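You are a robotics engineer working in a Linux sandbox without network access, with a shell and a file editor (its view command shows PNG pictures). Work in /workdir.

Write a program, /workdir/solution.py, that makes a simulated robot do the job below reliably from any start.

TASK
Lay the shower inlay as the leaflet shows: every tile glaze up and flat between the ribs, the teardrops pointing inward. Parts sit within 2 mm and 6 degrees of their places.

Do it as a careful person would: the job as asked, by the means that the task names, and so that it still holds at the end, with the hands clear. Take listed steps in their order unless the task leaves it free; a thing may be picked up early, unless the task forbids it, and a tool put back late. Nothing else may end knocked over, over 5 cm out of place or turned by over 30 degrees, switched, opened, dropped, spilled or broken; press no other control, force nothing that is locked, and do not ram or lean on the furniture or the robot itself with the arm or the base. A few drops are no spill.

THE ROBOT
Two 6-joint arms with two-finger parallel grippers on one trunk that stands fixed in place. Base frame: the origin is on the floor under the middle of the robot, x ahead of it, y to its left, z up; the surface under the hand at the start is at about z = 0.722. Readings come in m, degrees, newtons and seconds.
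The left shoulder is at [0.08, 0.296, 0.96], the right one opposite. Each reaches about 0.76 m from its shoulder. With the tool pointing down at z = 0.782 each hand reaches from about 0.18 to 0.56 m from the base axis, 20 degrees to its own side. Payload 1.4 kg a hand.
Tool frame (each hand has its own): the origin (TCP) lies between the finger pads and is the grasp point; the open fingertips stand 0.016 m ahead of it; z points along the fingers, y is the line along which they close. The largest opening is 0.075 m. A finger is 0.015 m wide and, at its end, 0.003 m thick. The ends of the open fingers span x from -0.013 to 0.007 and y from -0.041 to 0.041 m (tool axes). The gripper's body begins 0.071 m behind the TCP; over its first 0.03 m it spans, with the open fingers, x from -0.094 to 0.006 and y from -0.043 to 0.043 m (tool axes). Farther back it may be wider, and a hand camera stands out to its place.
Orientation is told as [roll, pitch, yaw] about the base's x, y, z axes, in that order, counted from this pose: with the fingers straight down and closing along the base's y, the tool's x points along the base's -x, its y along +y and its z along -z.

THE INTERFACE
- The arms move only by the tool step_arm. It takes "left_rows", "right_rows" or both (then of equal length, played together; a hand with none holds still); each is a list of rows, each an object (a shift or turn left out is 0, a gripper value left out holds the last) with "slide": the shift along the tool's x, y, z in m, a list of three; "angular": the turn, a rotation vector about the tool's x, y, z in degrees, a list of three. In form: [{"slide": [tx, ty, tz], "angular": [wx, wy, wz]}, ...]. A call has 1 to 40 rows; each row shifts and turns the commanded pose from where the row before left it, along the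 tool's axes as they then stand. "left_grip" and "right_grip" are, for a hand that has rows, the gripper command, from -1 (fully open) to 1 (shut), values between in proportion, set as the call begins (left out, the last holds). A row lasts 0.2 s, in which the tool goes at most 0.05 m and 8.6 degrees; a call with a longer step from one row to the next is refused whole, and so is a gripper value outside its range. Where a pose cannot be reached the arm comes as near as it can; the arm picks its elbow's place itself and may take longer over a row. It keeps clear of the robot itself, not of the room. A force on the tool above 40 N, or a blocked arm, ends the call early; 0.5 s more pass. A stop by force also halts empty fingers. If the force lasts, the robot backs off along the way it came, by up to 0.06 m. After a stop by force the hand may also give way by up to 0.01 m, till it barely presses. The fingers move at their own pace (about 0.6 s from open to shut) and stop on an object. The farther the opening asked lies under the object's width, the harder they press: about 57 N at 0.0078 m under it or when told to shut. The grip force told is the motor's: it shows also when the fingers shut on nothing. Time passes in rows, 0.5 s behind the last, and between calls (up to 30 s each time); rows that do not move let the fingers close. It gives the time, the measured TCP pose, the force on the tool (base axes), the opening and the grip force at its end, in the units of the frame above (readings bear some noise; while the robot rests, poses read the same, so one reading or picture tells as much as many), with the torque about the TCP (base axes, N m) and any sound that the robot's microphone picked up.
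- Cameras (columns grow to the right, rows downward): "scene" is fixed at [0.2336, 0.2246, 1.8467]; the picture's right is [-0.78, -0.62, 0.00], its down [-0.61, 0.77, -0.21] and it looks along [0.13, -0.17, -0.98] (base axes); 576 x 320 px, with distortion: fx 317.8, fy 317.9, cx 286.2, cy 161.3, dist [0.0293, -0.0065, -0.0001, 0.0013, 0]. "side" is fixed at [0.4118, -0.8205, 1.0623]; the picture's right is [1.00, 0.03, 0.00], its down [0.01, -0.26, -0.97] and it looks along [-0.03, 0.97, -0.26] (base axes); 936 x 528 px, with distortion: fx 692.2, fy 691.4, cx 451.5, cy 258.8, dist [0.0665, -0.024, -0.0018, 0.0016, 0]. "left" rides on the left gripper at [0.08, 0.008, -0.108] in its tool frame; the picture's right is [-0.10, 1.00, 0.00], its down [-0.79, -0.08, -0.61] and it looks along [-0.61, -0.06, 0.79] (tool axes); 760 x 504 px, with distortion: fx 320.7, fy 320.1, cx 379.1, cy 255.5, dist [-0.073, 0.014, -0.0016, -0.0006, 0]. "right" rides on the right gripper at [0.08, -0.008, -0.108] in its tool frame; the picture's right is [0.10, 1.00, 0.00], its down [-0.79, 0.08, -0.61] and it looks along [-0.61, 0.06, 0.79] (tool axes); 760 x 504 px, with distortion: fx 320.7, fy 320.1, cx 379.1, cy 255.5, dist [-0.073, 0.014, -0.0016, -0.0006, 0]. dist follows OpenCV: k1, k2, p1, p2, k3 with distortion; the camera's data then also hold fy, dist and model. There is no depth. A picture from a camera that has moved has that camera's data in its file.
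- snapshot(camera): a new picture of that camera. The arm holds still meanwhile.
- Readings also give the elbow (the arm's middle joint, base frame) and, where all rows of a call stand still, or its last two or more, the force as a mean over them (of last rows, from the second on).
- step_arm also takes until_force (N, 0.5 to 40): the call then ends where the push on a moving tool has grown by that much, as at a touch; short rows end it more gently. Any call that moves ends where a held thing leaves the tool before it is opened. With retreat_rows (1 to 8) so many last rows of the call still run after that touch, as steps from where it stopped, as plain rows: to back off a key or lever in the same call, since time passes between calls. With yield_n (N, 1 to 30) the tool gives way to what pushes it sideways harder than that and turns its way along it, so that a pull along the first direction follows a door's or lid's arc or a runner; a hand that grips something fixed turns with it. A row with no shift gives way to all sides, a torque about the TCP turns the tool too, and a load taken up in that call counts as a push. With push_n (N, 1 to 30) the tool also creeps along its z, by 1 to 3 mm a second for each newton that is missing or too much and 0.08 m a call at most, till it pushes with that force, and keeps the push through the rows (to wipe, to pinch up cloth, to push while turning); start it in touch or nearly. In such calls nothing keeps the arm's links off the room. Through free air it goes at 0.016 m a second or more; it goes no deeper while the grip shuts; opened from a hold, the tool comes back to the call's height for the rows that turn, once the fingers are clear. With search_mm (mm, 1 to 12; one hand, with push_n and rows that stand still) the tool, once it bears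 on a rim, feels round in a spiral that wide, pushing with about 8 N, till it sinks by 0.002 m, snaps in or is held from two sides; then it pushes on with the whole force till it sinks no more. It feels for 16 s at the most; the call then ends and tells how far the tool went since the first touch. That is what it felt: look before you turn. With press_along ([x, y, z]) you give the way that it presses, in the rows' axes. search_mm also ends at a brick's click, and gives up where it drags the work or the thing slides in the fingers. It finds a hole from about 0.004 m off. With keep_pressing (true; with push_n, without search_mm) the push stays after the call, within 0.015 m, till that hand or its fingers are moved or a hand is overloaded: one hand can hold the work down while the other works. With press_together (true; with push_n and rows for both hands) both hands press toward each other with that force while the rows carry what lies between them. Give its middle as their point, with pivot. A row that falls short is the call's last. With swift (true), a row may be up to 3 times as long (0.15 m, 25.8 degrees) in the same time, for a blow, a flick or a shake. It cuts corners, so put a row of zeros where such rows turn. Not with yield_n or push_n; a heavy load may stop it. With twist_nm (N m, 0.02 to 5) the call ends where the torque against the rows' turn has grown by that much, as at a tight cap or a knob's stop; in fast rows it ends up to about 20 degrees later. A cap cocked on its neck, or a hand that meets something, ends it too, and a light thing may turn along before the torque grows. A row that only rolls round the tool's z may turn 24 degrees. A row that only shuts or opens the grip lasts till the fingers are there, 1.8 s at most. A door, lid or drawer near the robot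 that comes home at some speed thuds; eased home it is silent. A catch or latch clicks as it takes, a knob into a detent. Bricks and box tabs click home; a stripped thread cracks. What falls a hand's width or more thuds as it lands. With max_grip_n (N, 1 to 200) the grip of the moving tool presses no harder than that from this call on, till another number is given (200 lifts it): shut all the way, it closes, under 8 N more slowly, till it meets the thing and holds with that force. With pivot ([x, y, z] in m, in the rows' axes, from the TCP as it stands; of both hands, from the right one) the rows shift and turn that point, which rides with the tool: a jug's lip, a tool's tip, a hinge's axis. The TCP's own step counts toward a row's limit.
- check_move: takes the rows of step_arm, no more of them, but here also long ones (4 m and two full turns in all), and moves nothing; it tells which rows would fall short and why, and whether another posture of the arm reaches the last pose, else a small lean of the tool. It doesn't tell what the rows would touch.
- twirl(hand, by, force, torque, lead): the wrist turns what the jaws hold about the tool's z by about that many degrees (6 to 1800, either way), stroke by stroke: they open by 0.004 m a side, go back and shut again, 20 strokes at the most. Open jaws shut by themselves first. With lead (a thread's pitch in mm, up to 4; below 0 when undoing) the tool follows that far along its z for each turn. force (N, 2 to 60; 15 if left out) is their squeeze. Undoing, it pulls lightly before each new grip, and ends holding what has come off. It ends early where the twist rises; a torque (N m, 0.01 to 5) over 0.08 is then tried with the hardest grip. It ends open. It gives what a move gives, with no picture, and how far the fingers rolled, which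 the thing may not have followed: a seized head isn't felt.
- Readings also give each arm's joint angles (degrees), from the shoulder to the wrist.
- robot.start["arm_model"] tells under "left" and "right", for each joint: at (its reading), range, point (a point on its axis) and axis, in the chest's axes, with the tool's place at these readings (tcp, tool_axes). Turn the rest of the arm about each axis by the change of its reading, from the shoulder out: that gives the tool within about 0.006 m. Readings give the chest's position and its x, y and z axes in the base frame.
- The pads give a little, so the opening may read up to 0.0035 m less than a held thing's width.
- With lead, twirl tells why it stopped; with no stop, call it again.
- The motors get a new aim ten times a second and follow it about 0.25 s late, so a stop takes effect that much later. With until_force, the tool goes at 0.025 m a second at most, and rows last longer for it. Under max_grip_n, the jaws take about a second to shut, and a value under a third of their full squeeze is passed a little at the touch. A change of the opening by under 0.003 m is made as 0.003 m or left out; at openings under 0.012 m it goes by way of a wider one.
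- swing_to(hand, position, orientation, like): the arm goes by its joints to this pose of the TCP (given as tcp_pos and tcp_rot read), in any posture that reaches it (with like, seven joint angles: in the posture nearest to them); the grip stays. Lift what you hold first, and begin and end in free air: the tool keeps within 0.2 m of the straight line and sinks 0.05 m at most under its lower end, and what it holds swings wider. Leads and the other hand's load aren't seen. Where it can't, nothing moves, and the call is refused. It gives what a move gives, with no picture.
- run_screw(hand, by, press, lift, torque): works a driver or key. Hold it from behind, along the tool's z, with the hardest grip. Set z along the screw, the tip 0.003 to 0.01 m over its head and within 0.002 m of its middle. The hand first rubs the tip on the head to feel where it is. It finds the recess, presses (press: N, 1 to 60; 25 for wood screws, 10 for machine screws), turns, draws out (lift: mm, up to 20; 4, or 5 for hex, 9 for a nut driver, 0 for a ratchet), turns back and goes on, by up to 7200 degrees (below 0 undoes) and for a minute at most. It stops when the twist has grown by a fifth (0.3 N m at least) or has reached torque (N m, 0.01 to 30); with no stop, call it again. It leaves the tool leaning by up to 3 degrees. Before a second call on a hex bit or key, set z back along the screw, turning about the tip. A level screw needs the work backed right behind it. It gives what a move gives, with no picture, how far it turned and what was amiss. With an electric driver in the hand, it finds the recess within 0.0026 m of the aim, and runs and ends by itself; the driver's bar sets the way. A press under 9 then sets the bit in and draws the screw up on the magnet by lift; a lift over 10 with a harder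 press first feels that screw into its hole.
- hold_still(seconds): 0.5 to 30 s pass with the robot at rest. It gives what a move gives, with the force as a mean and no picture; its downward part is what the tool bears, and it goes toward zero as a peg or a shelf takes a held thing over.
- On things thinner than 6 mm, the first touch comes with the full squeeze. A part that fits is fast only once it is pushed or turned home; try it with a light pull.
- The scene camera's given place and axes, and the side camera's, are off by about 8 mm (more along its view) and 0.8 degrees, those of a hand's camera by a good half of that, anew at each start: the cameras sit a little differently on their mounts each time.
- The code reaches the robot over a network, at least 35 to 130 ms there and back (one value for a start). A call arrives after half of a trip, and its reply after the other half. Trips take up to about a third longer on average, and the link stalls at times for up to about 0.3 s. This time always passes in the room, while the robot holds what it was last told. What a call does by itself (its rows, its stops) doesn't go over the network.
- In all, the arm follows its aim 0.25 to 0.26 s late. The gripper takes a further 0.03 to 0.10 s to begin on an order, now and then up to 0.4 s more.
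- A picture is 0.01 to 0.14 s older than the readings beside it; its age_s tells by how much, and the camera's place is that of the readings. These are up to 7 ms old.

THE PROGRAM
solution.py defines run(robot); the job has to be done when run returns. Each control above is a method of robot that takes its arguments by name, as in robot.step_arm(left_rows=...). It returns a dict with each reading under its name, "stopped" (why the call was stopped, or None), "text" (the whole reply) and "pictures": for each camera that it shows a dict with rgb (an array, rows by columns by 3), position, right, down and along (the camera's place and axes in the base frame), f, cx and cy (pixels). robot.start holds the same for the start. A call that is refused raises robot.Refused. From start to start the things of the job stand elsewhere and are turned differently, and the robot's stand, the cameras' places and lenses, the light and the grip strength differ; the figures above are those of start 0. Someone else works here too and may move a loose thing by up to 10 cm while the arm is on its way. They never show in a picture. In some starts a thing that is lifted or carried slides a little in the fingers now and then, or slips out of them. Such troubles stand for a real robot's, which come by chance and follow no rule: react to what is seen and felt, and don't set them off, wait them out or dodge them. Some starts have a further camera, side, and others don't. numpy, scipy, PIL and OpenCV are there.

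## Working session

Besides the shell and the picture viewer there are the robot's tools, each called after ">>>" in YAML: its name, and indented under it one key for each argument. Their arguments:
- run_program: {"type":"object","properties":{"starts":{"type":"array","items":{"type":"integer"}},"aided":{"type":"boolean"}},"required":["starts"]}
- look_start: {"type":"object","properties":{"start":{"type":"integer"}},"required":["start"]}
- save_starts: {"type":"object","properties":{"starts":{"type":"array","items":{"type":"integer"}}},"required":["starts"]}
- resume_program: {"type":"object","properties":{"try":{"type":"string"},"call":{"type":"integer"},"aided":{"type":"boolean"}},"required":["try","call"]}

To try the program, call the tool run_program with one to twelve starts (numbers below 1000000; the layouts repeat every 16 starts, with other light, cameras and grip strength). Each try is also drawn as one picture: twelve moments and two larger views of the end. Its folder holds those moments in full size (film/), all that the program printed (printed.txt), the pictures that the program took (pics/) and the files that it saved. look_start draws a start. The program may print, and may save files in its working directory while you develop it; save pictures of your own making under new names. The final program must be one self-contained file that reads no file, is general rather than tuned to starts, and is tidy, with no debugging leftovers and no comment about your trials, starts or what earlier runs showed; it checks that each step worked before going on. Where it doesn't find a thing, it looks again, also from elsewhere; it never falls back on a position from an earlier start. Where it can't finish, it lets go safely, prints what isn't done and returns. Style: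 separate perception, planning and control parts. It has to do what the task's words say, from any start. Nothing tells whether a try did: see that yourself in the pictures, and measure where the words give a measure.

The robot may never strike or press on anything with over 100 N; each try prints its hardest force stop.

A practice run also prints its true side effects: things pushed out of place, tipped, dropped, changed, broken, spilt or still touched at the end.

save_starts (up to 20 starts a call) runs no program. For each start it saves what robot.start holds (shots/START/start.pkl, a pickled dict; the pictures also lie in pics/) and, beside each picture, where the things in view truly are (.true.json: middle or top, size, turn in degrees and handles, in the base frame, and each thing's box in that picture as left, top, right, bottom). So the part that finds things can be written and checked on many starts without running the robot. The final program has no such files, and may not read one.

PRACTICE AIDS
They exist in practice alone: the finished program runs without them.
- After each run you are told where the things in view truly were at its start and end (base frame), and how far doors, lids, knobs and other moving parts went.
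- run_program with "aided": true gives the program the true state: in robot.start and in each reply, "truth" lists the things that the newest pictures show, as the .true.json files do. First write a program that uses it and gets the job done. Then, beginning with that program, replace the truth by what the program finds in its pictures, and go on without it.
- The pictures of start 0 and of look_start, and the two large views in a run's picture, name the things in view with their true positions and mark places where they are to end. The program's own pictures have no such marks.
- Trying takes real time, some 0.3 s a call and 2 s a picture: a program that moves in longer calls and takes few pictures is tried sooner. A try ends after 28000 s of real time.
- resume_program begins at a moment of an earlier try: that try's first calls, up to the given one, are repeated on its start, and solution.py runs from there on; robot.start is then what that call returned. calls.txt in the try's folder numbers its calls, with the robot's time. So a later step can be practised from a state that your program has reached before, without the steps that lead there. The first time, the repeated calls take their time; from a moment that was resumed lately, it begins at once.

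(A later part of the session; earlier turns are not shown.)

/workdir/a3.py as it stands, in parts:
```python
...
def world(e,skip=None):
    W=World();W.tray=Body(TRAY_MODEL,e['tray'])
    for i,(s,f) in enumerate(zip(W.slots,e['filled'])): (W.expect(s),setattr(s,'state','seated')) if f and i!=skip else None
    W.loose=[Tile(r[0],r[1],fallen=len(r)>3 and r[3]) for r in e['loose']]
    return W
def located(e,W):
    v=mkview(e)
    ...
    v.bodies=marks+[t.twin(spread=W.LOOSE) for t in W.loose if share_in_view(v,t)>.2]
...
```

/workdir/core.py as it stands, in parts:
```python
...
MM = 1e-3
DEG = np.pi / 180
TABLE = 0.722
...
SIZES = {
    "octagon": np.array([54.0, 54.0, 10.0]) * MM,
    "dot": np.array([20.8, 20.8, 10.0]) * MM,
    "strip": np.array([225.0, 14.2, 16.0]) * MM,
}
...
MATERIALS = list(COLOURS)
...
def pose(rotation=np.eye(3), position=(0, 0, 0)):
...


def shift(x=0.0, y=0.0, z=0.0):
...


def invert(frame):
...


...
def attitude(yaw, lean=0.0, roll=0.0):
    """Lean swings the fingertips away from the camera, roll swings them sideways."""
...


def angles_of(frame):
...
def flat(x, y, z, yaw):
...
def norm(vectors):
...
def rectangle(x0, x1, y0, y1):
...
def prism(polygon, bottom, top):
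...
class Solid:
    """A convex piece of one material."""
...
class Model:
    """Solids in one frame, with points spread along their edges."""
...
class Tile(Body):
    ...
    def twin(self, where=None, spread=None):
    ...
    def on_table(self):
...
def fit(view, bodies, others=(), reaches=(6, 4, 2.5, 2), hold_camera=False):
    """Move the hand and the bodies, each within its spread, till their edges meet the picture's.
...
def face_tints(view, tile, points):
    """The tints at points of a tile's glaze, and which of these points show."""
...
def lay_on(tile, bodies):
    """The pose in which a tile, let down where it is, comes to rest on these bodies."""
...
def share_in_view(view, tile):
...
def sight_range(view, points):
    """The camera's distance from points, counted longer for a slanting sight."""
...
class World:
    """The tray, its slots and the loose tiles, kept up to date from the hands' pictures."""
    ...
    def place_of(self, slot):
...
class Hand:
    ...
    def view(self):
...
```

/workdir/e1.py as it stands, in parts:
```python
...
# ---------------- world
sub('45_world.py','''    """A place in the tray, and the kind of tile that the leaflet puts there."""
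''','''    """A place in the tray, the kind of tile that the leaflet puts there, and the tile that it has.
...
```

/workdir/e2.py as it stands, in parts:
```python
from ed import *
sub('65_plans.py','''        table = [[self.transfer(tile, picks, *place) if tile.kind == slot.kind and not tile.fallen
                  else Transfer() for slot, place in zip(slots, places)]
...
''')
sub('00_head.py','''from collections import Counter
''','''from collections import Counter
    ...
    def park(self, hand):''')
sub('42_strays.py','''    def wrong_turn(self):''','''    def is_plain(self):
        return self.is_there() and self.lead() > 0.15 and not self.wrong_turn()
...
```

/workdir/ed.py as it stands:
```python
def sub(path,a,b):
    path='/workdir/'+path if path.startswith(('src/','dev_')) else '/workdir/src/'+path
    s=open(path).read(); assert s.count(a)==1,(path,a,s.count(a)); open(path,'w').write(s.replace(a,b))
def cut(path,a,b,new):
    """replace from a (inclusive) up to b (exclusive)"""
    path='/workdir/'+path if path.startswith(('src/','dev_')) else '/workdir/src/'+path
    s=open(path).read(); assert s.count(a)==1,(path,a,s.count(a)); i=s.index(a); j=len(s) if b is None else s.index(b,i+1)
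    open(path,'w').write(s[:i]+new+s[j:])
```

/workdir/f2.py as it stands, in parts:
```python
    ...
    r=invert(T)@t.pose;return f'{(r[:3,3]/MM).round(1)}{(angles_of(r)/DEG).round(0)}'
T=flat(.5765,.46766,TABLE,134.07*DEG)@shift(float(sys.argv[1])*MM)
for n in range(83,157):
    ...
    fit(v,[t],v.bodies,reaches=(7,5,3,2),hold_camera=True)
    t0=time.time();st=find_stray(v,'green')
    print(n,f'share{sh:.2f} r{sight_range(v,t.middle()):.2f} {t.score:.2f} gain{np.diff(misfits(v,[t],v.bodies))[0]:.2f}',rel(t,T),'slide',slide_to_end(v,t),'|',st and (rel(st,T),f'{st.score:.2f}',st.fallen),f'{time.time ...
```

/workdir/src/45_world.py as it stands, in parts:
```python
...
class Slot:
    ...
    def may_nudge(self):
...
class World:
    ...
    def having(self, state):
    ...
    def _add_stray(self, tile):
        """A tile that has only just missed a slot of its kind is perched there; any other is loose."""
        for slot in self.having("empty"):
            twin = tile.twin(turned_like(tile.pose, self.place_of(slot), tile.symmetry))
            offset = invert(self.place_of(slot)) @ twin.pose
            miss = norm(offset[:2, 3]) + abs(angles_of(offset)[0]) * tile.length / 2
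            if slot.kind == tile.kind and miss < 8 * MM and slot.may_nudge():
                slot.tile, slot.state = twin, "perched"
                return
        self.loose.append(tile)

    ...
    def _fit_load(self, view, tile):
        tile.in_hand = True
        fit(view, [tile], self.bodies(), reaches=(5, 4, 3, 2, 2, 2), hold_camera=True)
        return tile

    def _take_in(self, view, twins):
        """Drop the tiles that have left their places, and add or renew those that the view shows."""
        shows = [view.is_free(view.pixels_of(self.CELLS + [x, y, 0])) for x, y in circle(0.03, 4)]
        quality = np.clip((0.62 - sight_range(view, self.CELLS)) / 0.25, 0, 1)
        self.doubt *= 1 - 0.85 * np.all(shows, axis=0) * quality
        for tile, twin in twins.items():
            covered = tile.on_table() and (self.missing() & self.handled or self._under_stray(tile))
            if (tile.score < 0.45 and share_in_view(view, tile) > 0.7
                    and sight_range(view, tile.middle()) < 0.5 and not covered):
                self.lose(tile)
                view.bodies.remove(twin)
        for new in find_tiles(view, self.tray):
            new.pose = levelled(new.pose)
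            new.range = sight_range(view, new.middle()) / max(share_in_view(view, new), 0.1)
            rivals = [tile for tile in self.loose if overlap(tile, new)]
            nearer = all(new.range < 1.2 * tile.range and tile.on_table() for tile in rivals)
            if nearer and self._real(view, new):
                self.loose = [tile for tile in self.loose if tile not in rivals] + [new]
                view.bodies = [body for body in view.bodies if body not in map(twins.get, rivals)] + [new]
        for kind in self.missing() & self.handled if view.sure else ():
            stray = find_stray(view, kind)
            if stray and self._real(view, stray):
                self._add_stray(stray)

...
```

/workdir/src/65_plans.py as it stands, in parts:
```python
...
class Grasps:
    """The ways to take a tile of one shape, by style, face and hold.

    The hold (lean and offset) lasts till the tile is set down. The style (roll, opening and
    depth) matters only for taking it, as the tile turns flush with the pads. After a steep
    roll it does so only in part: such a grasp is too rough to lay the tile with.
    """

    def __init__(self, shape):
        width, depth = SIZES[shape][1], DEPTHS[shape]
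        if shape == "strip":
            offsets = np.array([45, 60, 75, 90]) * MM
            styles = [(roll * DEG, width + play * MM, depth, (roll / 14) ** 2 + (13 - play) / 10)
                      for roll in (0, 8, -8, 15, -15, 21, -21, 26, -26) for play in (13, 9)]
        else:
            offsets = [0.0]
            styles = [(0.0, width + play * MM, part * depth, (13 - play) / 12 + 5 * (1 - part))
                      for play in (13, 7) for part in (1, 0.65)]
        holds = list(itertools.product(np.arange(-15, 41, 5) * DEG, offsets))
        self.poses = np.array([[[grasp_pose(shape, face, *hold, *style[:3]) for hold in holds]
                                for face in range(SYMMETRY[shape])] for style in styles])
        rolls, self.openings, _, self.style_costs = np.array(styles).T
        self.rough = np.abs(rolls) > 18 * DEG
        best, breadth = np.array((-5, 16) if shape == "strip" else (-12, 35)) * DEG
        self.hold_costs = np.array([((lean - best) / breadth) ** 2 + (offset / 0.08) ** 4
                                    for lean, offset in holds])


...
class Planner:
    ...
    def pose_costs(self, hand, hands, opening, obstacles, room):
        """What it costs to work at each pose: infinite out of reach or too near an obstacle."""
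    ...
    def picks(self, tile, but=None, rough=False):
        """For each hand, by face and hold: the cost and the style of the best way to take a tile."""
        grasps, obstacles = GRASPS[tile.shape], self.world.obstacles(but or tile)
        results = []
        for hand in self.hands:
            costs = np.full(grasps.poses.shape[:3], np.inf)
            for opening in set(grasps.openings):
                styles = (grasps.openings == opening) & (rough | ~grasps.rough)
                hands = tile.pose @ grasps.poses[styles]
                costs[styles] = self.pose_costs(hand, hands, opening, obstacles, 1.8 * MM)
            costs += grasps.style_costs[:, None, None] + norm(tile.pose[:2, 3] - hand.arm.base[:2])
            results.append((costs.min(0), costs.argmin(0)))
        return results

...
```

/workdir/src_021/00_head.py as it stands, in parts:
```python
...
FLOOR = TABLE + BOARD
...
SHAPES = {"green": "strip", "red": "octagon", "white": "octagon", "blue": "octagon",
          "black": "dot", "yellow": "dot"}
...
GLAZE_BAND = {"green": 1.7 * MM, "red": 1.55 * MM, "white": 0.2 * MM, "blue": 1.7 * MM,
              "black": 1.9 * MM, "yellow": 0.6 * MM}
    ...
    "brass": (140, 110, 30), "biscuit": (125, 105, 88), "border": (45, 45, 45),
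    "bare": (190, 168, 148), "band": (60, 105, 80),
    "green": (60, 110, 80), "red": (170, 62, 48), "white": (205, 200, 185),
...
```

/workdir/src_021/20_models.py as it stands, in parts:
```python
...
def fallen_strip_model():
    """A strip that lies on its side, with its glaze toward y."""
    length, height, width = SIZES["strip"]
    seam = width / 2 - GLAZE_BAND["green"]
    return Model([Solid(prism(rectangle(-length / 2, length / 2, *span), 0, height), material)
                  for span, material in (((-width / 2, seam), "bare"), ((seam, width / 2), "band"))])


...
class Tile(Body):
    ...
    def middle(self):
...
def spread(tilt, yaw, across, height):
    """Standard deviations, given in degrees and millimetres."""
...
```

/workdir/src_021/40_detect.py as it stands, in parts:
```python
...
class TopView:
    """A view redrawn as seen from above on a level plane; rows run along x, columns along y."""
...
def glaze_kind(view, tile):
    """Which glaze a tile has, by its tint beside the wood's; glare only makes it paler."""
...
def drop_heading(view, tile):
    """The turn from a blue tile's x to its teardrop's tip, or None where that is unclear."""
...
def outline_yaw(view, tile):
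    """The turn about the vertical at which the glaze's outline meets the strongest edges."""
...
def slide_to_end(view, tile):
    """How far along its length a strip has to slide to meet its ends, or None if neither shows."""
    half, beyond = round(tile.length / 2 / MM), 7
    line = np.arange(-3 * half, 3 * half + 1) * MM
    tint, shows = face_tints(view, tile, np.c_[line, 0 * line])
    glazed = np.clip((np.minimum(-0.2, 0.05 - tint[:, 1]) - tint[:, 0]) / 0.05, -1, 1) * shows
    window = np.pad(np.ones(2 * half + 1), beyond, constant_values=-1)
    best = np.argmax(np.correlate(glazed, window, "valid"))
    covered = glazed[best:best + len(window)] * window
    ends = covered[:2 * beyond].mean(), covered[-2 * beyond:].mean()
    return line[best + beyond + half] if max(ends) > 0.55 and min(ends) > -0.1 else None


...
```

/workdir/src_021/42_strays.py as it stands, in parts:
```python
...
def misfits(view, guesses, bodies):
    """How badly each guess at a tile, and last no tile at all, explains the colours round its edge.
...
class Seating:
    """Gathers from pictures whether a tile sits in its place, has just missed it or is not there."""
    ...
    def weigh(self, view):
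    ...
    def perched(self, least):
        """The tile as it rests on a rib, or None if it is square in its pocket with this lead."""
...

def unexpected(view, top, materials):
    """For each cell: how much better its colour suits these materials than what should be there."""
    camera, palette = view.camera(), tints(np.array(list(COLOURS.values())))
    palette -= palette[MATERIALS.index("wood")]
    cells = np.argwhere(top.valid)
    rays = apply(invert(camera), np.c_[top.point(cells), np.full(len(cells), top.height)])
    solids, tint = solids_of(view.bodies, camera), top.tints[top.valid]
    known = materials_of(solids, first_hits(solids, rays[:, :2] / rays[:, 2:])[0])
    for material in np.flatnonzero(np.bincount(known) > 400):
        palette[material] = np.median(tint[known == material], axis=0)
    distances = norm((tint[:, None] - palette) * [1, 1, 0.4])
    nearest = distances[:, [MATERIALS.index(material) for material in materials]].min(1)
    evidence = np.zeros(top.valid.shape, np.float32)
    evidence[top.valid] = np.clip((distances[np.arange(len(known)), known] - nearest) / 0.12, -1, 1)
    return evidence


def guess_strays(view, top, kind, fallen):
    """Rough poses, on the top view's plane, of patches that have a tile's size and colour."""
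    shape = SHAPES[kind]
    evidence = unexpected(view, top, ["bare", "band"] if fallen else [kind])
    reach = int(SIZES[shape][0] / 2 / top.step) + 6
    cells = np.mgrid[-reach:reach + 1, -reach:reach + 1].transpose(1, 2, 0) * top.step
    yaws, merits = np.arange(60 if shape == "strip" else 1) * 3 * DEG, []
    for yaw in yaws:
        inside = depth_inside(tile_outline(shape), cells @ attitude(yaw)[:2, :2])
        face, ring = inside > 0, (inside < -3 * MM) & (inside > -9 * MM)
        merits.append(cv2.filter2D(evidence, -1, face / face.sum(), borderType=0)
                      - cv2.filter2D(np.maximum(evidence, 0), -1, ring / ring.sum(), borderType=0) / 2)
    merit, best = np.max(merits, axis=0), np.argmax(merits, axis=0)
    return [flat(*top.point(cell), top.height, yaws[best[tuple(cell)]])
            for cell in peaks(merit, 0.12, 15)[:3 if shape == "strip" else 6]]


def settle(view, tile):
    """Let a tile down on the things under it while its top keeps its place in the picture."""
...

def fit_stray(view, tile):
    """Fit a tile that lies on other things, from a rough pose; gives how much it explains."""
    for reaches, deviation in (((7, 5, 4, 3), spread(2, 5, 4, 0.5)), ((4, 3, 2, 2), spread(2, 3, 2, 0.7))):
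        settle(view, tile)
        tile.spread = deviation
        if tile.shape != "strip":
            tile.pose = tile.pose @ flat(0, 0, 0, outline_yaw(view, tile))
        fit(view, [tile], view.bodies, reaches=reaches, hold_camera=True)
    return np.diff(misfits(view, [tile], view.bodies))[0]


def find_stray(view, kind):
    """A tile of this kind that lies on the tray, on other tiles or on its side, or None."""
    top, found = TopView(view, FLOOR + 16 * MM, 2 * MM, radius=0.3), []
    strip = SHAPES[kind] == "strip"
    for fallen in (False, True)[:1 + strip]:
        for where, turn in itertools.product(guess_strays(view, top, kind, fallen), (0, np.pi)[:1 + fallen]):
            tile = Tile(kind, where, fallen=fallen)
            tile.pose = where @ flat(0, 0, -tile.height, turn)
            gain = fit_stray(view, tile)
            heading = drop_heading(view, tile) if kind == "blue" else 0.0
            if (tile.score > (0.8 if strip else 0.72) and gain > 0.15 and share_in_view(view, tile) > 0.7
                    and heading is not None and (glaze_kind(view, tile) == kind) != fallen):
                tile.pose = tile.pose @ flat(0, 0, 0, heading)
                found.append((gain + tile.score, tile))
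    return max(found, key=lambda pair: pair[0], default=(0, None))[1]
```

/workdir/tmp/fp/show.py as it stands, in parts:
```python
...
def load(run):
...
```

View /workdir/tmp/v.png

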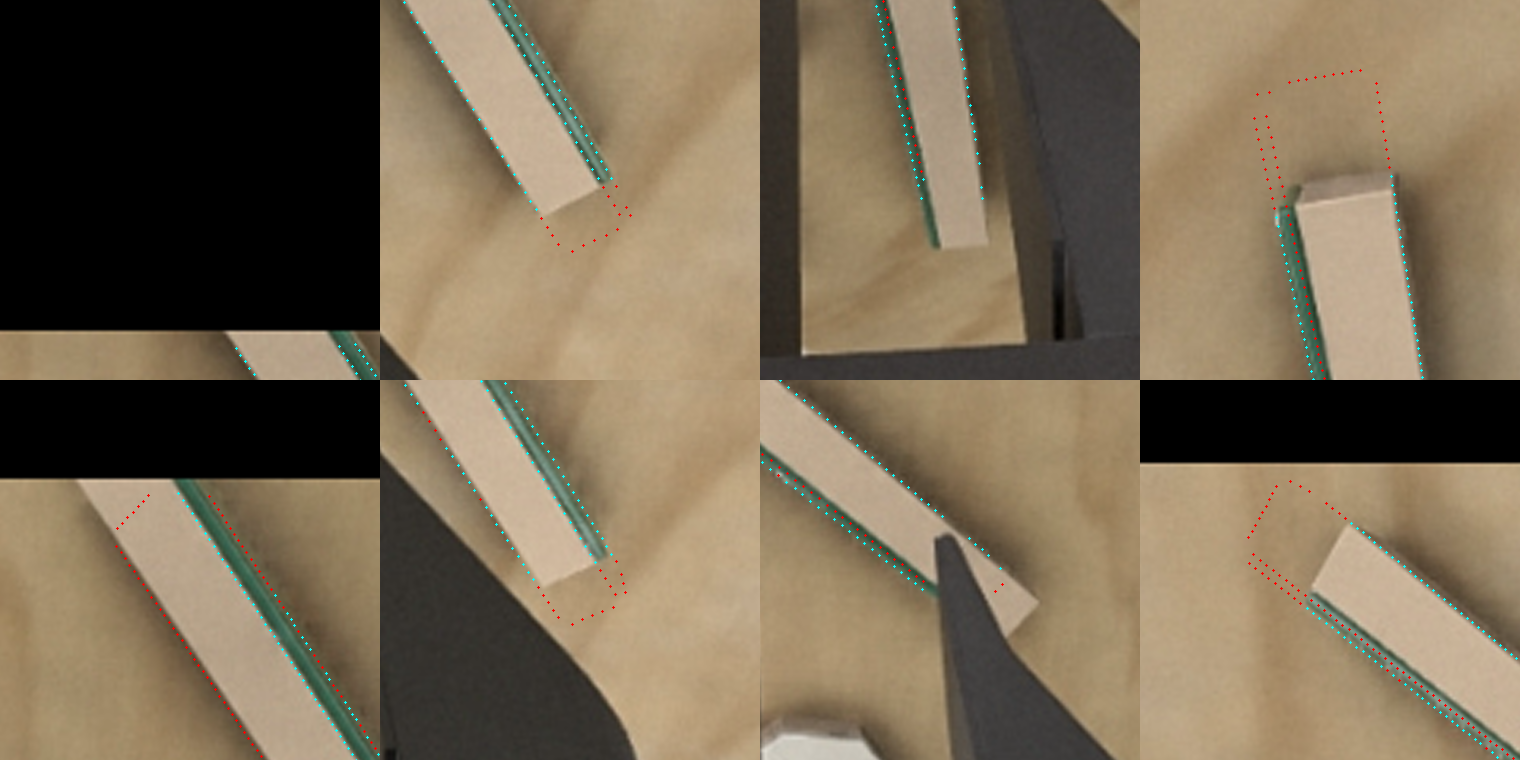

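```bash
cd /workdir && cat > f4.py <<'E'
from a3 import *
import sys,core
L=load('021_start47')
T=flat(.5765,.46766,TABLE,137.07*DEG)@shift(-11*MM)
V=[]
for n in (83,84,85,88,94,100,144,145,146,149,155):
    e=L[n];W=world(e);W.loose=[t for t in W.loose if t.kind!='green' or t.pose[0,3]>.68];V.append(located(e,W))
for band,inset,wid in [(1.7,0,16),(1.7,.35,16),(2.2,.35,16),(2.6,.35,16),(2.2,.8,16),(2.2,.35,15.5),(2.6,.8,16),(2.2,1.2,16)]:
    l,h,w=SIZES['strip'];w=wid*MM;seam=w/2-band*MM;i=inset*MM
    core.FALLEN_STRIP=Model([Solid(prism(rectangle(-l/2,l/2,-w/2,seam),0,h),'bare'),Solid(prism(rectangle(-l/2+i,l/2-i,seam,w/2),i,h-i),'band')])
    sc=[]
    for v in V:
        t=Tile('green',T,World.LOOSE,fallen=True);fit(v,[t],v.bodies,reaches=(7,5,3,2),hold_camera=True);sc.append(t.score)
    print(band,inset,wid,np.array(sc),np.mean(sc).round(2))
for v in V:
    t=Tile('green',T,World.LOOSE,fallen=True);fit(v,[t],v.bodies,reaches=(7,5,3,2),hold_camera=True)
    a,s=face_tints(v,t,np.c_[np.linspace(-.1,.1,30),np.zeros(30)]);b,s2=face_tints(v,t,np.c_[np.r_[np.linspace(-.16,-.118,15),np.linspace(.118,.16,15)],np.zeros(30)])
    print(np.percentile(a[s],(5,50,95),axis=0).T.round(2).tolist(),np.percentile(b[s2],(5,50,95),axis=0).T.round(2).tolist() if s2.any() else '')
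E
python f4.py
```

```text
1.7 0 16 [0.79 0.98 0.87 0.76 0.77 0.74 0.73 0.84 0.8  0.76 0.73] 0.8
1.7 0.35 16 [0.79 0.98 0.87 0.76 0.77 0.77 0.71 0.87 0.8  0.77 0.73] 0.8
2.2 0.35 16 [0.87 0.98 0.87 0.82 0.83 0.94 0.91 0.87 0.86 0.81 0.86] 0.87
2.6 0.35 16 [0.9  0.98 0.86 0.89 0.83 0.99 0.98 0.86 0.92 0.91 0.95] 0.92
2.2 0.8 16 [0.86 0.98 0.86 0.82 0.82 0.87 0.89 0.87 0.86 0.81 0.84] 0.86
2.2 0.35 15.5 [0.86 0.98 0.86 0.8  0.82 0.87 0.97 0.86 0.82 0.79 0.9 ] 0.87
2.6 0.8 16 [0.89 0.98 0.86 0.87 0.83 0.98 0.99 0.87 0.91 0.9  0.95] 0.91
2.2 1.2 16 [0.86 0.98 0.83 0.81 0.82 0.82 0.87 0.91 0.86 0.81 0.82] 0.85
[[-0.04, -0.03, -0.02], [0.1, 0.11, 0.12], [0.07, 0.17, 0.22]] [[-0.01, 0.0, 0.03], [-0.03, -0.02, 0.0], [-0.16, -0.07, -0.03]]
[[-0.04, -0.03, -0.02], [0.1, 0.11, 0.12], [0.09, 0.15, 0.21]] [[-0.02, -0.0, 0.03], [-0.01, 0.03, 0.04], [-0.0, 0.11, 0.15]]
[[-0.04, -0.03, -0.02], [0.1, 0.11, 0.12], [0.1, 0.15, 0.23]] [[-0.01, 0.0, 0.03], [-0.03, -0.0, 0.0], [-0.12, -0.02, 0.06]]
[[-0.04, -0.03, -0.01], [0.1, 0.11, 0.12], [0.11, 0.15, 0.18]] [[-0.02, -0.01, 0.03], [-0.02, 0.02, 0.04], [-0.02, 0.1, 0.14]]
[[-0.04, -0.03, -0.02], [0.1, 0.11, 0.12], [0.15, 0.2, 0.23]] [[-0.01, 0.0, 0.02], [-0.02, -0.01, 0.01], [-0.19, 0.01, 0.02]]
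[[-0.04, -0.03, -0.02], [0.09, 0.11, 0.12], [0.11, 0.15, 0.17]] [[0.0, 0.02, 0.02], [-0.02, -0.01, -0.0], [-0.02, 0.01, 0.02]]
[[-0.04, -0.03, -0.02], [0.1, 0.1, 0.12], [0.04, 0.08, 0.19]] [[0.0, 0.02, 0.03], [-0.01, -0.0, 0.02], [-0.12, -0.04, 0.03]]
[[-0.03, -0.03, -0.02], [0.1, 0.11, 0.13], [0.1, 0.14, 0.22]] [[-0.02, -0.0, 0.02], [-0.01, 0.03, 0.04], [0.02, 0.12, 0.13]]
[[-0.04, -0.03, -0.02], [0.1, 0.11, 0.13], [0.1, 0.14, 0.21]] [[-0.01, -0.01, 0.01], [-0.03, -0.01, 0.02], [-0.14, -0.01, 0.02]]
[[-0.03, -0.02, -0.01], [0.1, 0.12, 0.12], [0.11, 0.15, 0.19]] [[-0.01, -0.0, 0.02], [-0.01, 0.02, 0.04], [-0.01, 0.11, 0.12]]
[[-0.03, -0.03, -0.02], [0.1, 0.11, 0.11], [0.14, 0.19, 0.21]] [[-0.01, 0.0, 0.02], [-0.03, -0.01, 0.02], [-0.1, -0.02, 0.09]]
```

```bash
cd /workdir && python - <<'E'
from ed import *
sub('20_models.py','''    seam = width / 2 - GLAZE_BAND["green"]
''','''    seam = width / 2 - 2.6 * MM
''')
sub('00_head.py','"bare": (190, 168, 148)','"bare": (187, 164, 132)')
sub('40_detect.py','''    glazed = np.clip((np.minimum(-0.2, 0.05 - tint[:, 1]) - tint[:, 0]) / 0.05, -1, 1) * shows
    window = np.pad(np.ones(2 * half + 1), beyond, constant_values=-1)
    best = np.argmax(np.correlate(glazed, window, "valid"))
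    covered = glazed[best:best + len(window)] * window
''','''    green, bare = np.minimum(-0.2, 0.05 - tint[:, 1]) - tint[:, 0], 0.065 - norm(tint[:, :2] - (-0.03, 0.12))
    alike = np.clip((bare if tile.fallen else green) / 0.05, -1, 1) * shows
    window = np.pad(np.ones(2 * half + 1), beyond, constant_values=-1)
    best = np.argmax(np.correlate(alike, window, "valid"))
    covered = alike[best:best + len(window)] * window
''')
cut('42_strays.py','def fit_stray(',None,'''def fit_stray(view, tile):
    """Fit a tile that lies on other things, from a rough pose; gives how much it explains."""
    for reaches, deviation in (((7, 5, 4, 3), spread(2, 5, 4, 0.5)), ((4, 3, 2, 2), spread(2, 3, 2, 0.7))):
        settle(view, tile)
        tile.spread = deviation
        if tile.shape == "strip":
            tile.pose = tile.pose @ shift(slide_to_end(view, tile) or 0.0)
        else:
            tile.pose = tile.pose @ flat(0, 0, 0, outline_yaw(view, tile))
        fit(view, [tile], view.bodies, reaches=reaches, hold_camera=True)
    return np.diff(misfits(view, [tile], view.bodies))[0]


def shows_well(view, tile):
    """Whether a tile is near, and enough of it is in view to tell where it lies."""
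    share = share_in_view(view, tile)
    an_end = tile.shape == "strip" and share > 0.4 and slide_to_end(view, tile) is not None
    return sight_range(view, tile.middle()) < 0.5 and (share > 0.7 or an_end)


def find_stray(view, kind):
    """A tile of this kind that lies on the tray, on other tiles or on its side, or None."""
    top, found = TopView(view, FLOOR + 16 * MM, 2 * MM, radius=0.3), []
    strip = SHAPES[kind] == "strip"
    for fallen in (False, True)[:1 + strip]:
        turns = attitude([0, np.pi]) if fallen else attitude(0.0, 0.0, [0, 0.7, -0.7] if strip else [0])
        for where, turn in itertools.product(guess_strays(view, top, kind, fallen), turns):
            tile = Tile(kind, where, fallen=fallen)
            tile.pose = where @ pose(turn) @ shift(z=-tile.height)
            gain = fit_stray(view, tile)
            heading = drop_heading(view, tile) if kind == "blue" else 0.0
            if (tile.score > (0.78 if strip else 0.72) and gain > 0.15 and shows_well(view, tile)
                    and heading is not None and (glaze_kind(view, tile) == kind) != fallen):
                tile.pose = tile.pose @ flat(0, 0, 0, heading)
                found.append((gain + tile.score, tile))
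    return max(found, key=lambda pair: pair[0], default=(0, None))[1]


''')
E
python build.py; sed -i 's/134.07\*DEG)@shift(float(sys.argv\[1\])\*MM)/137.07*DEG)@shift(-11*MM)/' f2.py; python f2.py 0 | grep -v 'r1\.'; python f1.py
```

```text
83 share0.91 r0.20 0.91 gain1.72 [-2.5  1.3  0. ][-0.  0. -0.] slide 0.0 | ('[-3.   1.2  0.3][-0.  1. -1.]', '0.95', True) 2.0s
84 share0.88 r0.21 0.98 gain1.66 [-0.   0.6  0.1][-0.  0. -0.] slide 0.0 | ('[-1.2  0.5  1.2][-0.  1. -1.]', '0.98', True) 2.2s
85 share0.81 r0.26 0.87 gain1.76 [-1.5  1.5  0. ][-0. -0. -0.] slide 0.0 | ('[-0.8  1.5  0.5][-1. -1. -1.]', '0.87', True) 2.0s
88 share0.59 r0.22 0.90 gain1.11 [0.3 0.3 0. ][-0.  0.  0.] slide 0.001 | None 2.2s
89 share0.88 r0.68 0.61 gain1.36 [ 0.8 -0.2  0. ][-0.  0. -0.] slide -0.005 | None 1.9s
90 share0.84 r0.81 0.86 gain1.18 [-0.  -0.3 -0. ][-0.  0. -0.] slide None | None 1.8s
91 share0.72 r0.90 0.90 gain0.95 [ 0.  0. -0.][-0.  0. -0.] slide None | None 1.1s
94 share0.69 r0.25 0.83 gain1.32 [-1.5  0.4  0. ][ 0. -0. -0.] slide 0.0 | ('[-1.5  0.4  0.4][ 0.  0. -0.]', '0.83', True) 1.8s
98 share0.84 r0.69 0.76 gain1.36 [-1.8 -1.8  0. ][-1.  0. -0.] slide None | ('[-206.4   32.8   15.4][-72.   4.   5.]', '1.00', False) 2.1s
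100 share0.97 r0.46 0.99 gain1.89 [-0.6  0.5  0. ][-0.  0. -0.] slide 0.0 | ('[-0.8  0.5  0.4][-0.  0. -0.]', '1.00', True) 1.3s
101 share0.84 r0.74 0.95 gain1.33 [-0.  -0.2  0. ][-0.  0. -0.] slide None | None 2.4s
102 share0.62 r0.86 1.00 gain1.01 [-0.  -0.6 -0. ][-1.  0. -0.] slide None | None 1.4s
103 share0.34 r0.98 0.98 gain0.55 [-0.  -1.5 -0. ][-1.  0. -0.] slide None | None 1.1s
106 share0.38 r0.99 0.98 gain0.57 [-0.  -1.2 -0. ][-1.  0. -0.] slide None | None 0.9s
144 share0.94 r0.30 0.95 gain1.97 [-2.4  0.6 -0. ][ 0. -0.  0.] slide 0.003 | None 1.4s
145 share1.00 r0.22 0.82 gain1.76 [-0.9  0.7  0. ][-0.  0. -0.] slide 0.0 | ('[-1.6 -0.   0.6][-0. -0. -6.]', '0.87', True) 1.9s
146 share0.75 r0.22 0.92 gain1.44 [-1.9  1.4  0.1][-0. -0. -0.] slide 0.0 | None 2.5s
148 share0.41 r0.26 0.90 gain1.21 [-2.2  1.2  0. ][-0. -0. -0.] slide 0.0 | None 2.4s
149 share0.59 r0.22 0.92 gain1.09 [-0.1  1.   0. ][-0.  0. -0.] slide 0.001 | None 2.2s
150 share0.41 r0.35 0.99 gain0.95 [-2.1  1.5  0. ][-0. -0. -0.] slide 0.0 | None 2.2s
155 share0.97 r0.25 0.95 gain1.73 [-1.3  0.3  0. ][ 0. -0.  0.] slide 0.0 | ('[-1.5  0.7  0.1][0. 0. 3.]', '0.98', True) 2.7s
42 0.93 [98.1 -0.3  5.3][ 90.3  -0.6 -47.4] | None 2.3s
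43 1.00 [98.6  0.8  5.7][ 89.8   0.3 -47.3] | None 2.0s
44 0.99 [98.5 -0.   5.5][ 90.   -0.1 -47.5] | None 2.4s
45 1.00 [98.5  0.   5.5][ 89.9   0.2 -47.2] | ('[84.  18.1  8.6][91.5  4.   4.8]', np.float64(0.98), False) 2.6s
50 0.96 [98.5  0.1  5.4][ 90.1  -0.2 -47.5] | None 2.6s
51 0.97 [98.5  0.   5.5][ 89.9   0.1 -47.4] | None 2.5s
77 1.00 [98.6 -0.4  5.7][ 90.    0.2 -46.9] | ('[84.8  2.4  9.4][89.8 -0.4  0. ]', np.float64(1.0), False) 2.4s
78 0.99 [98.4  0.   5.6][ 90.   -0.1 -46.6] | None 2.4s
79 0.99 [97.8 -0.9  5.5][ 89.9   0.  -46.3] | None 2.5s
85 1.00 [98.2  0.   5.7][ 90.   -0.1 -46.3] | ('[84.  -9.5  8.8][90.4  1.4  3.5]', np.float64(0.94), False) 1.8s
86 0.94 [97.7 -0.9  5.5][ 89.9   0.1 -46.2] | None 2.4s
88 0.99 [97.7 -0.9  5.4][ 89.9   0.2 -46.2] | None 2.5s
115 1.00 [98.2  0.   6.1][ 89.9   0.1 -47. ] | ('[81.  -0.7  9.8][91.4  2.  -4.4]', np.float64(0.8), False) 2.5s
116 0.99 [97.7 -0.8  5.5][ 89.8   0.1 -46.3] | None 2.6s
117 0.99 [97.6 -0.8  5.6][ 89.8   0.1 -46.2] | None 2.4s
118 0.92 [97.7 -0.6  5.4][ 89.7   0.4 -46.3] | None 1.8s
```

```bash
cd /workdir && cat > f5.py <<'E'
from a3 import *
import sys,core
def rel(P,T):
    r=invert(T)@P;return f'{(r[:3,3]/MM).round(0)}{(angles_of(r)/DEG).round(0)}'
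for a in sys.argv[1:]:
  run,ns=a.split(':');L=load('021_start'+run)
  for n in map(int,ns.split(',')):
    e=L[n];W=world(e);W.loose=[t for t in W.loose if t.kind!='green' or t.pose[0,3]>.68];v=located(e,W)
    T=flat(.5765,.46766,TABLE,137.07*DEG)@shift(-11*MM) if run=='47' else W.place_of(W.slots[0])
    top=TopView(v,FLOOR+16*MM,2*MM,radius=.3);fallen=run=='47'
    turns=attitude([0,np.pi]) if fallen else attitude(0.0,0.0,[0,.7,-.7])
    print(a[:2],n)
    for where in guess_strays(v,top,'green',fallen):
        print('  guess',rel(where,T))
        for turn in turns:
            t=Tile('green',where,fallen=fallen);t.pose=where@pose(turn)@shift(z=-t.height);g=fit_stray(v,t)
            if abs((invert(T)@t.pose)[1,3])<.03: print('     ',rel(t.pose,T),f'{t.score:.2f} g{g:.2f}',shows_well(v,t),glaze_kind(v,t))
E
python f5.py 47:88,144,146 31:43,77,79
```

```text
47 88
  guess [221.  56.  28.][-50.  -0.   0.]
  guess [  84. -246.   28.][37. -0.  0.]
  guess [  54. -269.   28.][37. -0.  0.]
47 144
  guess [ 2. -2. 28.][ 1. -0.  0.]
      [0. 1. 0.][ 0. -1.  1.] 0.68 g1.81 True None
      [-2. -2.  1.][180.  -2.  -2.] 0.75 g1.75 True None
47 146
  guess [ 43. 266.  28.][-53.  -0.   0.]
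  guess [ 66. 236.  28.][-53.  -0.   0.]
  guess [ 78. 220.  28.][-53.  -0.   0.]
31 43
  guess [-2.  7. 16.][ 1. -0.  0.]
      [-5. 11.  9.][0. 1. 4.] 0.74 g0.20 True green
      [-5. 11.  9.][0. 1. 4.] 0.74 g0.20 True green
      [-5. 11.  9.][0. 1. 4.] 0.74 g0.20 True green
31 77
  guess [ 36. 254.  16.][ 1. -0.  0.]
  guess [ 80. 253.  16.][ 1. -0.  0.]
  guess [-2.  6. 16.][ 1. -0.  0.]
      [2. 9. 9.][-0. -0.  0.] 1.00 g0.17 True green
      [2. 9. 9.][-0. -0.  0.] 1.00 g0.17 True green
      [2. 9. 9.][-0. -0.  0.] 1.00 g0.17 True green
31 79
  guess [-4.  8. 16.][ 1. -0.  0.]
      [3. 7. 9.][-0. -1. -0.] 0.54 g0.60 True green
      [3. 7. 9.][-0. -1. -0.] 0.54 g0.60 True green
      [3. 7. 9.][-0. -1. -0.] 0.54 g0.60 True green
  guess [-80. 231.  16.][ 1. -0.  0.]
  guess [-76. 231.  16.][ 1. -0.  0.]
```

```bash
cd /workdir && python - <<'E'
from ed import *
sub('42_strays.py','''        tile.spread = deviation
''','''        tile.spread = deviation * ([0.1, 0.1, 1, 1, 1, 0.2] if tile.on_table() else 1)
''')
sub('42_strays.py','["bare", "band"] if fallen else [kind])','"bare" if fallen else kind)')
sub('42_strays.py','''def unexpected(view, top, materials):
    """For each cell: how much better its colour suits these materials than what should be there."""''','''def unexpected(view, top, wanted):
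    """For each cell: how much better its colour suits a material than what should be there."""''')
sub('42_strays.py','''    nearest = distances[:, [MATERIALS.index(material) for material in materials]].min(1)
    evidence = np.zeros(top.valid.shape, np.float32)
    evidence[top.valid] = np.clip((distances[np.arange(len(known)), known] - nearest) / 0.12, -1, 1)
''','''    lead = distances[np.arange(len(known)), known] - distances[:, MATERIALS.index(wanted)]
    evidence = np.zeros(top.valid.shape, np.float32)
    evidence[top.valid] = np.clip(lead / 0.12, -1, 1)
''')
sub('42_strays.py','[:3 if shape == "strip" else 6]]','[:6]]')
sub('42_strays.py','[0, 0.7, -0.7] if strip','[0, 0.9, -0.9] if strip')
E
sed -i 's/\[0,.7,-.7\]/[0,.9,-.9]/' f5.py; python build.py; python f2.py 0 | grep -v 'r1\.\|r0.[6-9]'; python f1.py
```

```text
83 share0.91 r0.20 0.91 gain1.72 [-2.5  1.3  0. ][-0.  0. -0.] slide 0.0 | ('[-2.5  1.3  0. ][-0.  0. -0.]', '0.91', True) 2.4s
84 share0.88 r0.21 0.98 gain1.66 [-0.   0.6  0.1][-0.  0. -0.] slide 0.0 | ('[-0.   0.5  0. ][-0.  0. -0.]', '0.98', True) 3.3s
85 share0.81 r0.26 0.87 gain1.76 [-1.5  1.5  0. ][-0. -0. -0.] slide 0.0 | ('[-1.5  1.5  0. ][-0. -0. -0.]', '0.87', True) 2.5s
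88 share0.59 r0.22 0.90 gain1.11 [0.3 0.3 0. ][-0.  0.  0.] slide 0.001 | ('[0.3 0.3 0. ][-0.  0.  0.]', '0.90', True) 2.8s
94 share0.69 r0.25 0.83 gain1.32 [-1.5  0.4  0. ][ 0. -0. -0.] slide 0.0 | ('[-1.6  0.4  0. ][ 0. -0. -0.]', '0.83', True) 2.1s
100 share0.97 r0.46 0.99 gain1.89 [-0.6  0.5  0. ][-0.  0. -0.] slide 0.0 | ('[-1.2  0.5  0. ][-0.  0. -0.]', '1.00', True) 1.5s
144 share0.94 r0.30 0.95 gain1.97 [-2.4  0.6 -0. ][ 0. -0.  0.] slide 0.003 | None 1.5s
145 share1.00 r0.22 0.82 gain1.76 [-0.9  0.7  0. ][-0.  0. -0.] slide 0.0 | ('[-0.9  0.7  0. ][-0.  0. -0.]', '0.82', True) 2.3s
146 share0.75 r0.22 0.92 gain1.44 [-1.9  1.4  0.1][-0. -0. -0.] slide 0.0 | ('[-2.1  1.2  0.1][-0. -0. -0.]', '0.88', True) 3.1s
148 share0.41 r0.26 0.90 gain1.21 [-2.2  1.2  0. ][-0. -0. -0.] slide 0.0 | ('[-2.2  1.2  0. ][-0. -0. -0.]', '0.90', True) 2.9s
149 share0.59 r0.22 0.92 gain1.09 [-0.1  1.   0. ][-0.  0. -0.] slide 0.001 | None 3.1s
150 share0.41 r0.35 0.99 gain0.95 [-2.1  1.5  0. ][-0. -0. -0.] slide 0.0 | ('[-2.1  1.5  0. ][-0. -0. -0.]', '0.99', True) 2.1s
155 share0.97 r0.25 0.95 gain1.73 [-1.3  0.3  0. ][ 0. -0.  0.] slide 0.0 | ('[-1.3  0.3  0. ][ 0. -0.  0.]', '0.95', True) 3.3s
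42 0.93 [98.1 -0.3  5.3][ 90.3  -0.6 -47.4] | None 3.5s
43 1.00 [98.6  0.8  5.7][ 89.8   0.3 -47.3] | None 1.8s
44 0.99 [98.5 -0.   5.5][ 90.   -0.1 -47.5] | ('[83.8  8.5  8.4][89.5 -1.   6.6]', np.float64(0.78), False) 3.4s
45 1.00 [98.5  0.   5.5][ 89.9   0.2 -47.2] | ('[84.  18.1  8.6][91.5  4.   4.8]', np.float64(0.98), False) 2.8s
50 0.96 [98.5  0.1  5.4][ 90.1  -0.2 -47.5] | None 3.4s
51 0.97 [98.5  0.   5.5][ 89.9   0.1 -47.4] | None 3.7s
77 1.00 [98.6 -0.4  5.7][ 90.    0.2 -46.9] | ('[84.8  2.4  9.4][89.8 -0.4  0. ]', np.float64(1.0), False) 2.5s
78 0.99 [98.4  0.   5.6][ 90.   -0.1 -46.6] | ('[ 84.9 -13.6   9.4][89.9  0.  -0. ]', np.float64(1.0), False) 3.3s
79 0.99 [97.8 -0.9  5.5][ 89.9   0.  -46.3] | None 3.4s
85 1.00 [98.2  0.   5.7][ 90.   -0.1 -46.3] | ('[84.  -9.5  8.8][90.4  1.4  3.5]', np.float64(0.94), False) 1.6s
86 0.94 [97.7 -0.9  5.5][ 89.9   0.1 -46.2] | None 3.1s
88 0.99 [97.7 -0.9  5.4][ 89.9   0.2 -46.2] | None 3.6s
115 1.00 [98.2  0.   6.1][ 89.9   0.1 -47. ] | ('[81.  -0.7  9.8][91.4  2.  -4.4]', np.float64(0.8), False) 2.7s
116 0.99 [97.7 -0.8  5.5][ 89.8   0.1 -46.3] | None 3.3s
117 0.99 [97.6 -0.8  5.6][ 89.8   0.1 -46.2] | None 3.5s
118 0.92 [97.7 -0.6  5.4][ 89.7   0.4 -46.3] | None 2.1s
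```

```bash
cd /workdir && cat > f6.py <<'E'
from a3 import *
def rel(P,T):
    r=invert(T)@P;return f'{(r[:3,3]/MM).round(0)}{(angles_of(r)/DEG).round(0)}'
L=load('021_start31')
for n in (77,79):
    e=L[n];W=world(e);W.loose=[t for t in W.loose if t.kind!='green'];v=located(e,W);T=W.place_of(W.slots[0])
    top=TopView(v,FLOOR+16*MM,2*MM,radius=.3)
    for where in guess_strays(v,top,'green',False):
        if abs((invert(T)@where)[1,3])>.03: continue
        for turn in attitude(0.,0.,[.9,-.9]):
            t=Tile('green',where@pose(turn)@shift(z=-.016));print(n,rel(t.pose,T),'->',rel(lay_on(t,v.bodies),T),end=' ');settle(v,t);print(rel(t.pose,T))
for y in range(-9,3):
    t=Tile('green',T@shift(0,y*MM));t2=Tile('green',T@shift(0,y*MM)@flat(0,0,0,DEG));print(y,rel(lay_on(t,v.bodies),T),rel(lay_on(t2,v.bodies),T))
E
python f6.py
```

```text
77 [-2. 19.  6.][ 1. -0. 52.] -> [-2. 19.  9.][ 1. -0.  0.] [ 6. 10.  9.][ 1. -0.  0.]
77 [-2. -6.  6.][  1.   0. -52.] -> [-2. -6.  9.][ 1. -0. -0.] [ 6. 10.  9.][ 1. -0.  0.]
79 [-4. 20.  6.][ 1. -0. 52.] -> [-4. 20.  9.][ 1.  0. -0.] [8. 9. 9.][ 1.  0. -0.]
79 [-3. -5.  6.][  1.   0. -52.] -> [-3. -5.  9.][ 1.  0. -0.] [8. 9. 9.][ 1.  0. -0.]
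-9 [ 0. -9.  9.][ 0.  0. -0.] [ 0. -9.  9.][ 1.  0. -0.]
-8 [ 0. -8.  9.][ 0.  0. -0.] [ 0. -8.  9.][ 1. -0. -0.]
-7 [ 0. -7.  8.][  0.   0. -60.] [ 0. -7.  8.][  1.  -1. -54.]
-6 [ 0. -6.  7.][  0.   0. -55.] [ 0. -6.  7.][  1.  -1. -49.]
-5 [ 0. -5.  6.][  0.   0. -49.] [ 0. -5.  7.][  1.  -1. -45.]
-4 [ 0. -4.  5.][  0.   0. -45.] [ 0. -4.  6.][  1.  -1. -41.]
-3 [ 0. -3.  5.][  0.   0. -42.] [ 0. -3.  6.][  1.  -1. -38.]
-2 [ 0. -2. -0.][ 0.  0. -0.] [ 0. -2.  5.][  1.  -1. -36.]
-1 [ 0. -1. -0.][ 0.  0. -0.] [ 0. -1.  5.][  1.  -1. -32.]
0 [ 0. -0. -0.][ 0.  0. -0.] [ 0. -0.  7.][  1.  -0. -18.]
1 [0. 1. 2.][ 0. -0. 13.] [0. 1. 9.][ 1.  0. -0.]
2 [0. 2. 2.][ 0. -0. 17.] [0. 2. 2.][ 1.  0. 19.]
```

```bash
cd /workdir && python - <<'E'
from ed import *
sub('42_strays.py','''from a rough pose; gives how much it explains."""''','''from a rough pose."""''')
sub('42_strays.py','''    return np.diff(misfits(view, [tile], view.bodies))[0]
''','''    return tile


def fit_near(view, kind, place):
    """Fit a tile that sits in a place or has just missed it."""
    seating = Seating(kind, place, view.bodies)
    seating.weigh(view)
    tile = (seating.perched(0) or seating.seated[0]).twin(spread=spread(1, 1, 1, 0.5))
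    fit(view, [tile], view.bodies, hold_camera=True)
    return tile
''')
cut('42_strays.py','def find_stray(',None,'''def find_stray(view, kind, places):
    """A tile of this kind that lies on other things, on its side or tilted in a place, or None."""
    top, strip = TopView(view, FLOOR + 16 * MM, 2 * MM, radius=0.3), SHAPES[kind] == "strip"
    tiles, found = [fit_near(view, kind, place) for place in places if strip], []
    for fallen in (False, True)[:1 + strip]:
        for where, turn in itertools.product(guess_strays(view, top, kind, fallen), (0, np.pi)[:1 + fallen]):
            tile = Tile(kind, where, fallen=fallen)
            tile.pose = where @ flat(0, 0, -tile.height, turn)
            tiles.append(fit_stray(view, tile))
    for tile in tiles:
        gain = np.diff(misfits(view, [tile], view.bodies))[0]
        heading = drop_heading(view, tile) if kind == "blue" else 0.0
        if (tile.score > (0.78 if strip else 0.72) and gain > 0.15 and shows_well(view, tile)
                and heading is not None and (glaze_kind(view, tile) == kind) != tile.fallen):
            tile.pose = tile.pose @ flat(0, 0, 0, heading)
            found.append((gain + tile.score, tile))
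    return max(found, key=lambda pair: pair[0], default=(0, None))[1]


''')
sub('45_world.py','''            stray = find_stray(view, kind)
''','''            places = [self.place_of(slot) for slot in self.having("empty") if slot.kind == kind]
            stray = find_stray(view, kind, places)
''')
sub('45_world.py','''            if slot.kind == tile.kind and miss < 8 * MM and slot.may_nudge():
                slot.tile, slot.state = twin, "perched"
''','''            reach, state = (8 * MM, "perched") if slot.may_nudge() else (1.5 * MM, "unsure")
            if slot.kind == tile.kind and miss < reach and not tile.fallen:
                slot.tile, slot.state = twin, state
''')
sub('45_world.py','''"""A tile that has only just missed a slot of its kind is perched there; any other is loose."""''','''"""A tile that has only just missed a slot of its kind belongs to that slot; any other is loose."""''')
E
sed -i "s/find_stray(v,'green')/find_stray(v,'green',[W.place_of(s) for s in W.slots[:2] if s.state=='empty'])/" f1.py f2.py; python build.py; python f2.py 0 | grep -v 'r1\.\|r0.[6-9]' | cut -d'|' -f2; python f1.py | cut -d'|' -f2
```

```text
 ('[-2.5  1.3  0. ][-0.  0. -0.]', '0.91', True) 2.4s
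 ('[-0.   0.5  0. ][-0.  0. -0.]', '0.98', True) 2.6s
 ('[-1.5  1.5  0. ][-0. -0. -0.]', '0.87', True) 2.6s
 ('[0.3 0.3 0. ][-0.  0.  0.]', '0.90', True) 2.9s
 ('[-1.6  0.4  0. ][ 0. -0. -0.]', '0.83', True) 2.4s
 ('[-1.2  0.5  0. ][-0.  0. -0.]', '1.00', True) 2.0s
 None 1.7s
 ('[-0.9  0.7  0. ][-0.  0. -0.]', '0.82', True) 2.4s
 ('[-2.1  1.2  0.1][-0. -0. -0.]', '0.88', True) 2.8s
 ('[-2.2  1.2  0. ][-0. -0. -0.]', '0.90', True) 2.5s
 None 2.5s
 ('[-2.1  1.5  0. ][-0. -0. -0.]', '0.99', True) 2.0s
 ('[-1.3  0.3  0. ][ 0. -0.  0.]', '0.95', True) 3.0s
 ('[98.2 -0.1  5.4][ 90.2  -0.4 -47.5]', np.float64(0.93), False) 2.9s
 ('[98.6  0.5  5.7][ 89.7   0.5 -47.3]', np.float64(1.0), False) 1.9s
 ('[98.5 -0.   5.5][ 90.   -0.1 -47.5]', np.float64(0.99), False) 3.0s
 ('[98.5  0.   5.6][ 89.9   0.2 -47.3]', np.float64(1.0), False) 2.2s
 ('[98.5  0.1  5.5][ 90.   -0.1 -47.5]', np.float64(0.95), False) 2.9s
 ('[98.5  0.   5.6][ 89.9   0.1 -47.4]', np.float64(0.97), False) 2.8s
 ('[98.6 -0.3  5.7][ 89.9   0.4 -46.9]', np.float64(1.0), False) 2.3s
 ('[98.4  0.   5.6][ 90.   -0.1 -46.7]', np.float64(0.99), False) 2.8s
 ('[96.6 -0.8  4.8][ 90.2  -0.4 -40.2]', np.float64(0.99), False) 2.7s
 ('[96.7 -0.   4.9][ 89.9   0.2 -39.6]', np.float64(0.99), False) 1.8s
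 ('[96.6 -0.8  4.9][ 90.1  -0.4 -40.3]', np.float64(0.99), False) 2.8s
 ('[96.5 -0.7  4.8][ 90.1  -0.2 -40.2]', np.float64(0.99), False) 3.0s
 ('[96.4 -0.   5.2][ 90.    0.4 -39.5]', np.float64(0.98), False) 2.7s
 ('[96.5 -0.7  4.9][ 90.1  -0.3 -40.2]', np.float64(0.99), False) 2.8s
 ('[96.4 -0.8  4.8][ 90.1  -0.3 -40.2]', np.float64(0.99), False) 2.8s
 ('[96.5 -0.9  4.7][ 90.   -0.2 -40.4]', np.float64(0.98), False) 2.1s
```

```bash
cd /workdir && python - <<'E'
from ed import *
f='65_plans.py'
sub(f,'''                      for roll in (0, 8, -8, 15, -15, 21, -21, 26, -26) for play in (13, 9)]
''','''                      for roll in (0, 8, -8, 15, -15, 21, -21, 26, -26) for play in (13, 9)]
            styles += [(roll * DEG, width + 13 * MM, 4 * MM, 5.0) for roll in (0, 10, -10, 20, -20)]
''')
sub(f,'''        rolls, self.openings, _, self.style_costs = np.array(styles).T
        self.rough = np.abs(rolls) > 18 * DEG
''','''        rolls, self.openings, depths, self.style_costs = np.array(styles).T
        self.rough = (np.abs(rolls) > 18 * DEG) | (depths < depth) & (shape == "strip")
''')
sub(f,'''    roll it does so only in part: such a grasp is too rough to lay the tile with.
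''','''    roll or on a shallow grasp a strip does so only in part, which is too rough to lay it with.
''')
sub(f,'''                costs[styles] = self.pose_costs(hand, hands, opening, obstacles, 1.8 * MM)
''','''                costs[styles] = self.pose_costs(hand, hands, opening, obstacles, 1.8 * MM)
                if not tile.on_table():
                    costs[styles] += self.pose_costs(hand, hands, tile.width, obstacles, MM) / 4
''')
E
python build.py; cat dev_g.py; ls shots | head -3; grep -l "Planner(" *.py | head
```

```text
FAULT=dict(rng=None,n=0)
_sd=Worker.set_down
def set_down(self,plan):
    hand,tile=plan.hand,plan.hand.load
    if FAULT['rng'] is None: FAULT['rng']=np.random.default_rng(int(abs(hand.robot.start['left_tcp_pos'][1])*1e4))
    rng=FAULT['rng'];u=rng.random();key=(tile.kind,)
    if plan.slot and FAULT['n']<9 and FAULT.get(tile.kind,0)<2 and u<(.45 if tile.shape!='strip' else .3):
        FAULT['n']+=1;FAULT[tile.kind]=FAULT.get(tile.kind,0)+1
        if rng.random()<.33 and tile.shape!='strip':
            goal=plan.goal;a=rng.uniform(0,6.28);d=rng.uniform(2,6)*MM
            plan.goal=goal@flat(d*np.cos(a),d*np.sin(a),4.5*MM,rng.normal(0,5)*DEG);P('FAULT offset',tile.kind,(invert(goal)@plan.goal)[:2,3]/MM,ang(invert(goal)@plan.goal)[0])
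            try: return _sd(self,plan)
            finally: plan.goal=goal
        end=raised(plan.goal,30*MM)@invert(hand.grip);a,b=polar(hand,raised(hand.where(),45*MM)),polar(hand,end)
        f=rng.uniform(.15,1);self.travel(hand,from_polar(hand,a+f*(b-a)),pace=.025)
        r=invert(self.world.tray.pose)@hand.where()@hand.grip;P('FAULT drop',tile.kind,r[:3,3]/MM,ang(r))
        hand.set_opening(tile.width+8*MM);hand.set_opening(0)
        raise Trouble('injected slip')
    return _sd(self,plan)
Worker.set_down=set_down
0
1
10
core.py
dev_a.py
dev_b.py
e2.py
solution.py
w1.py
```

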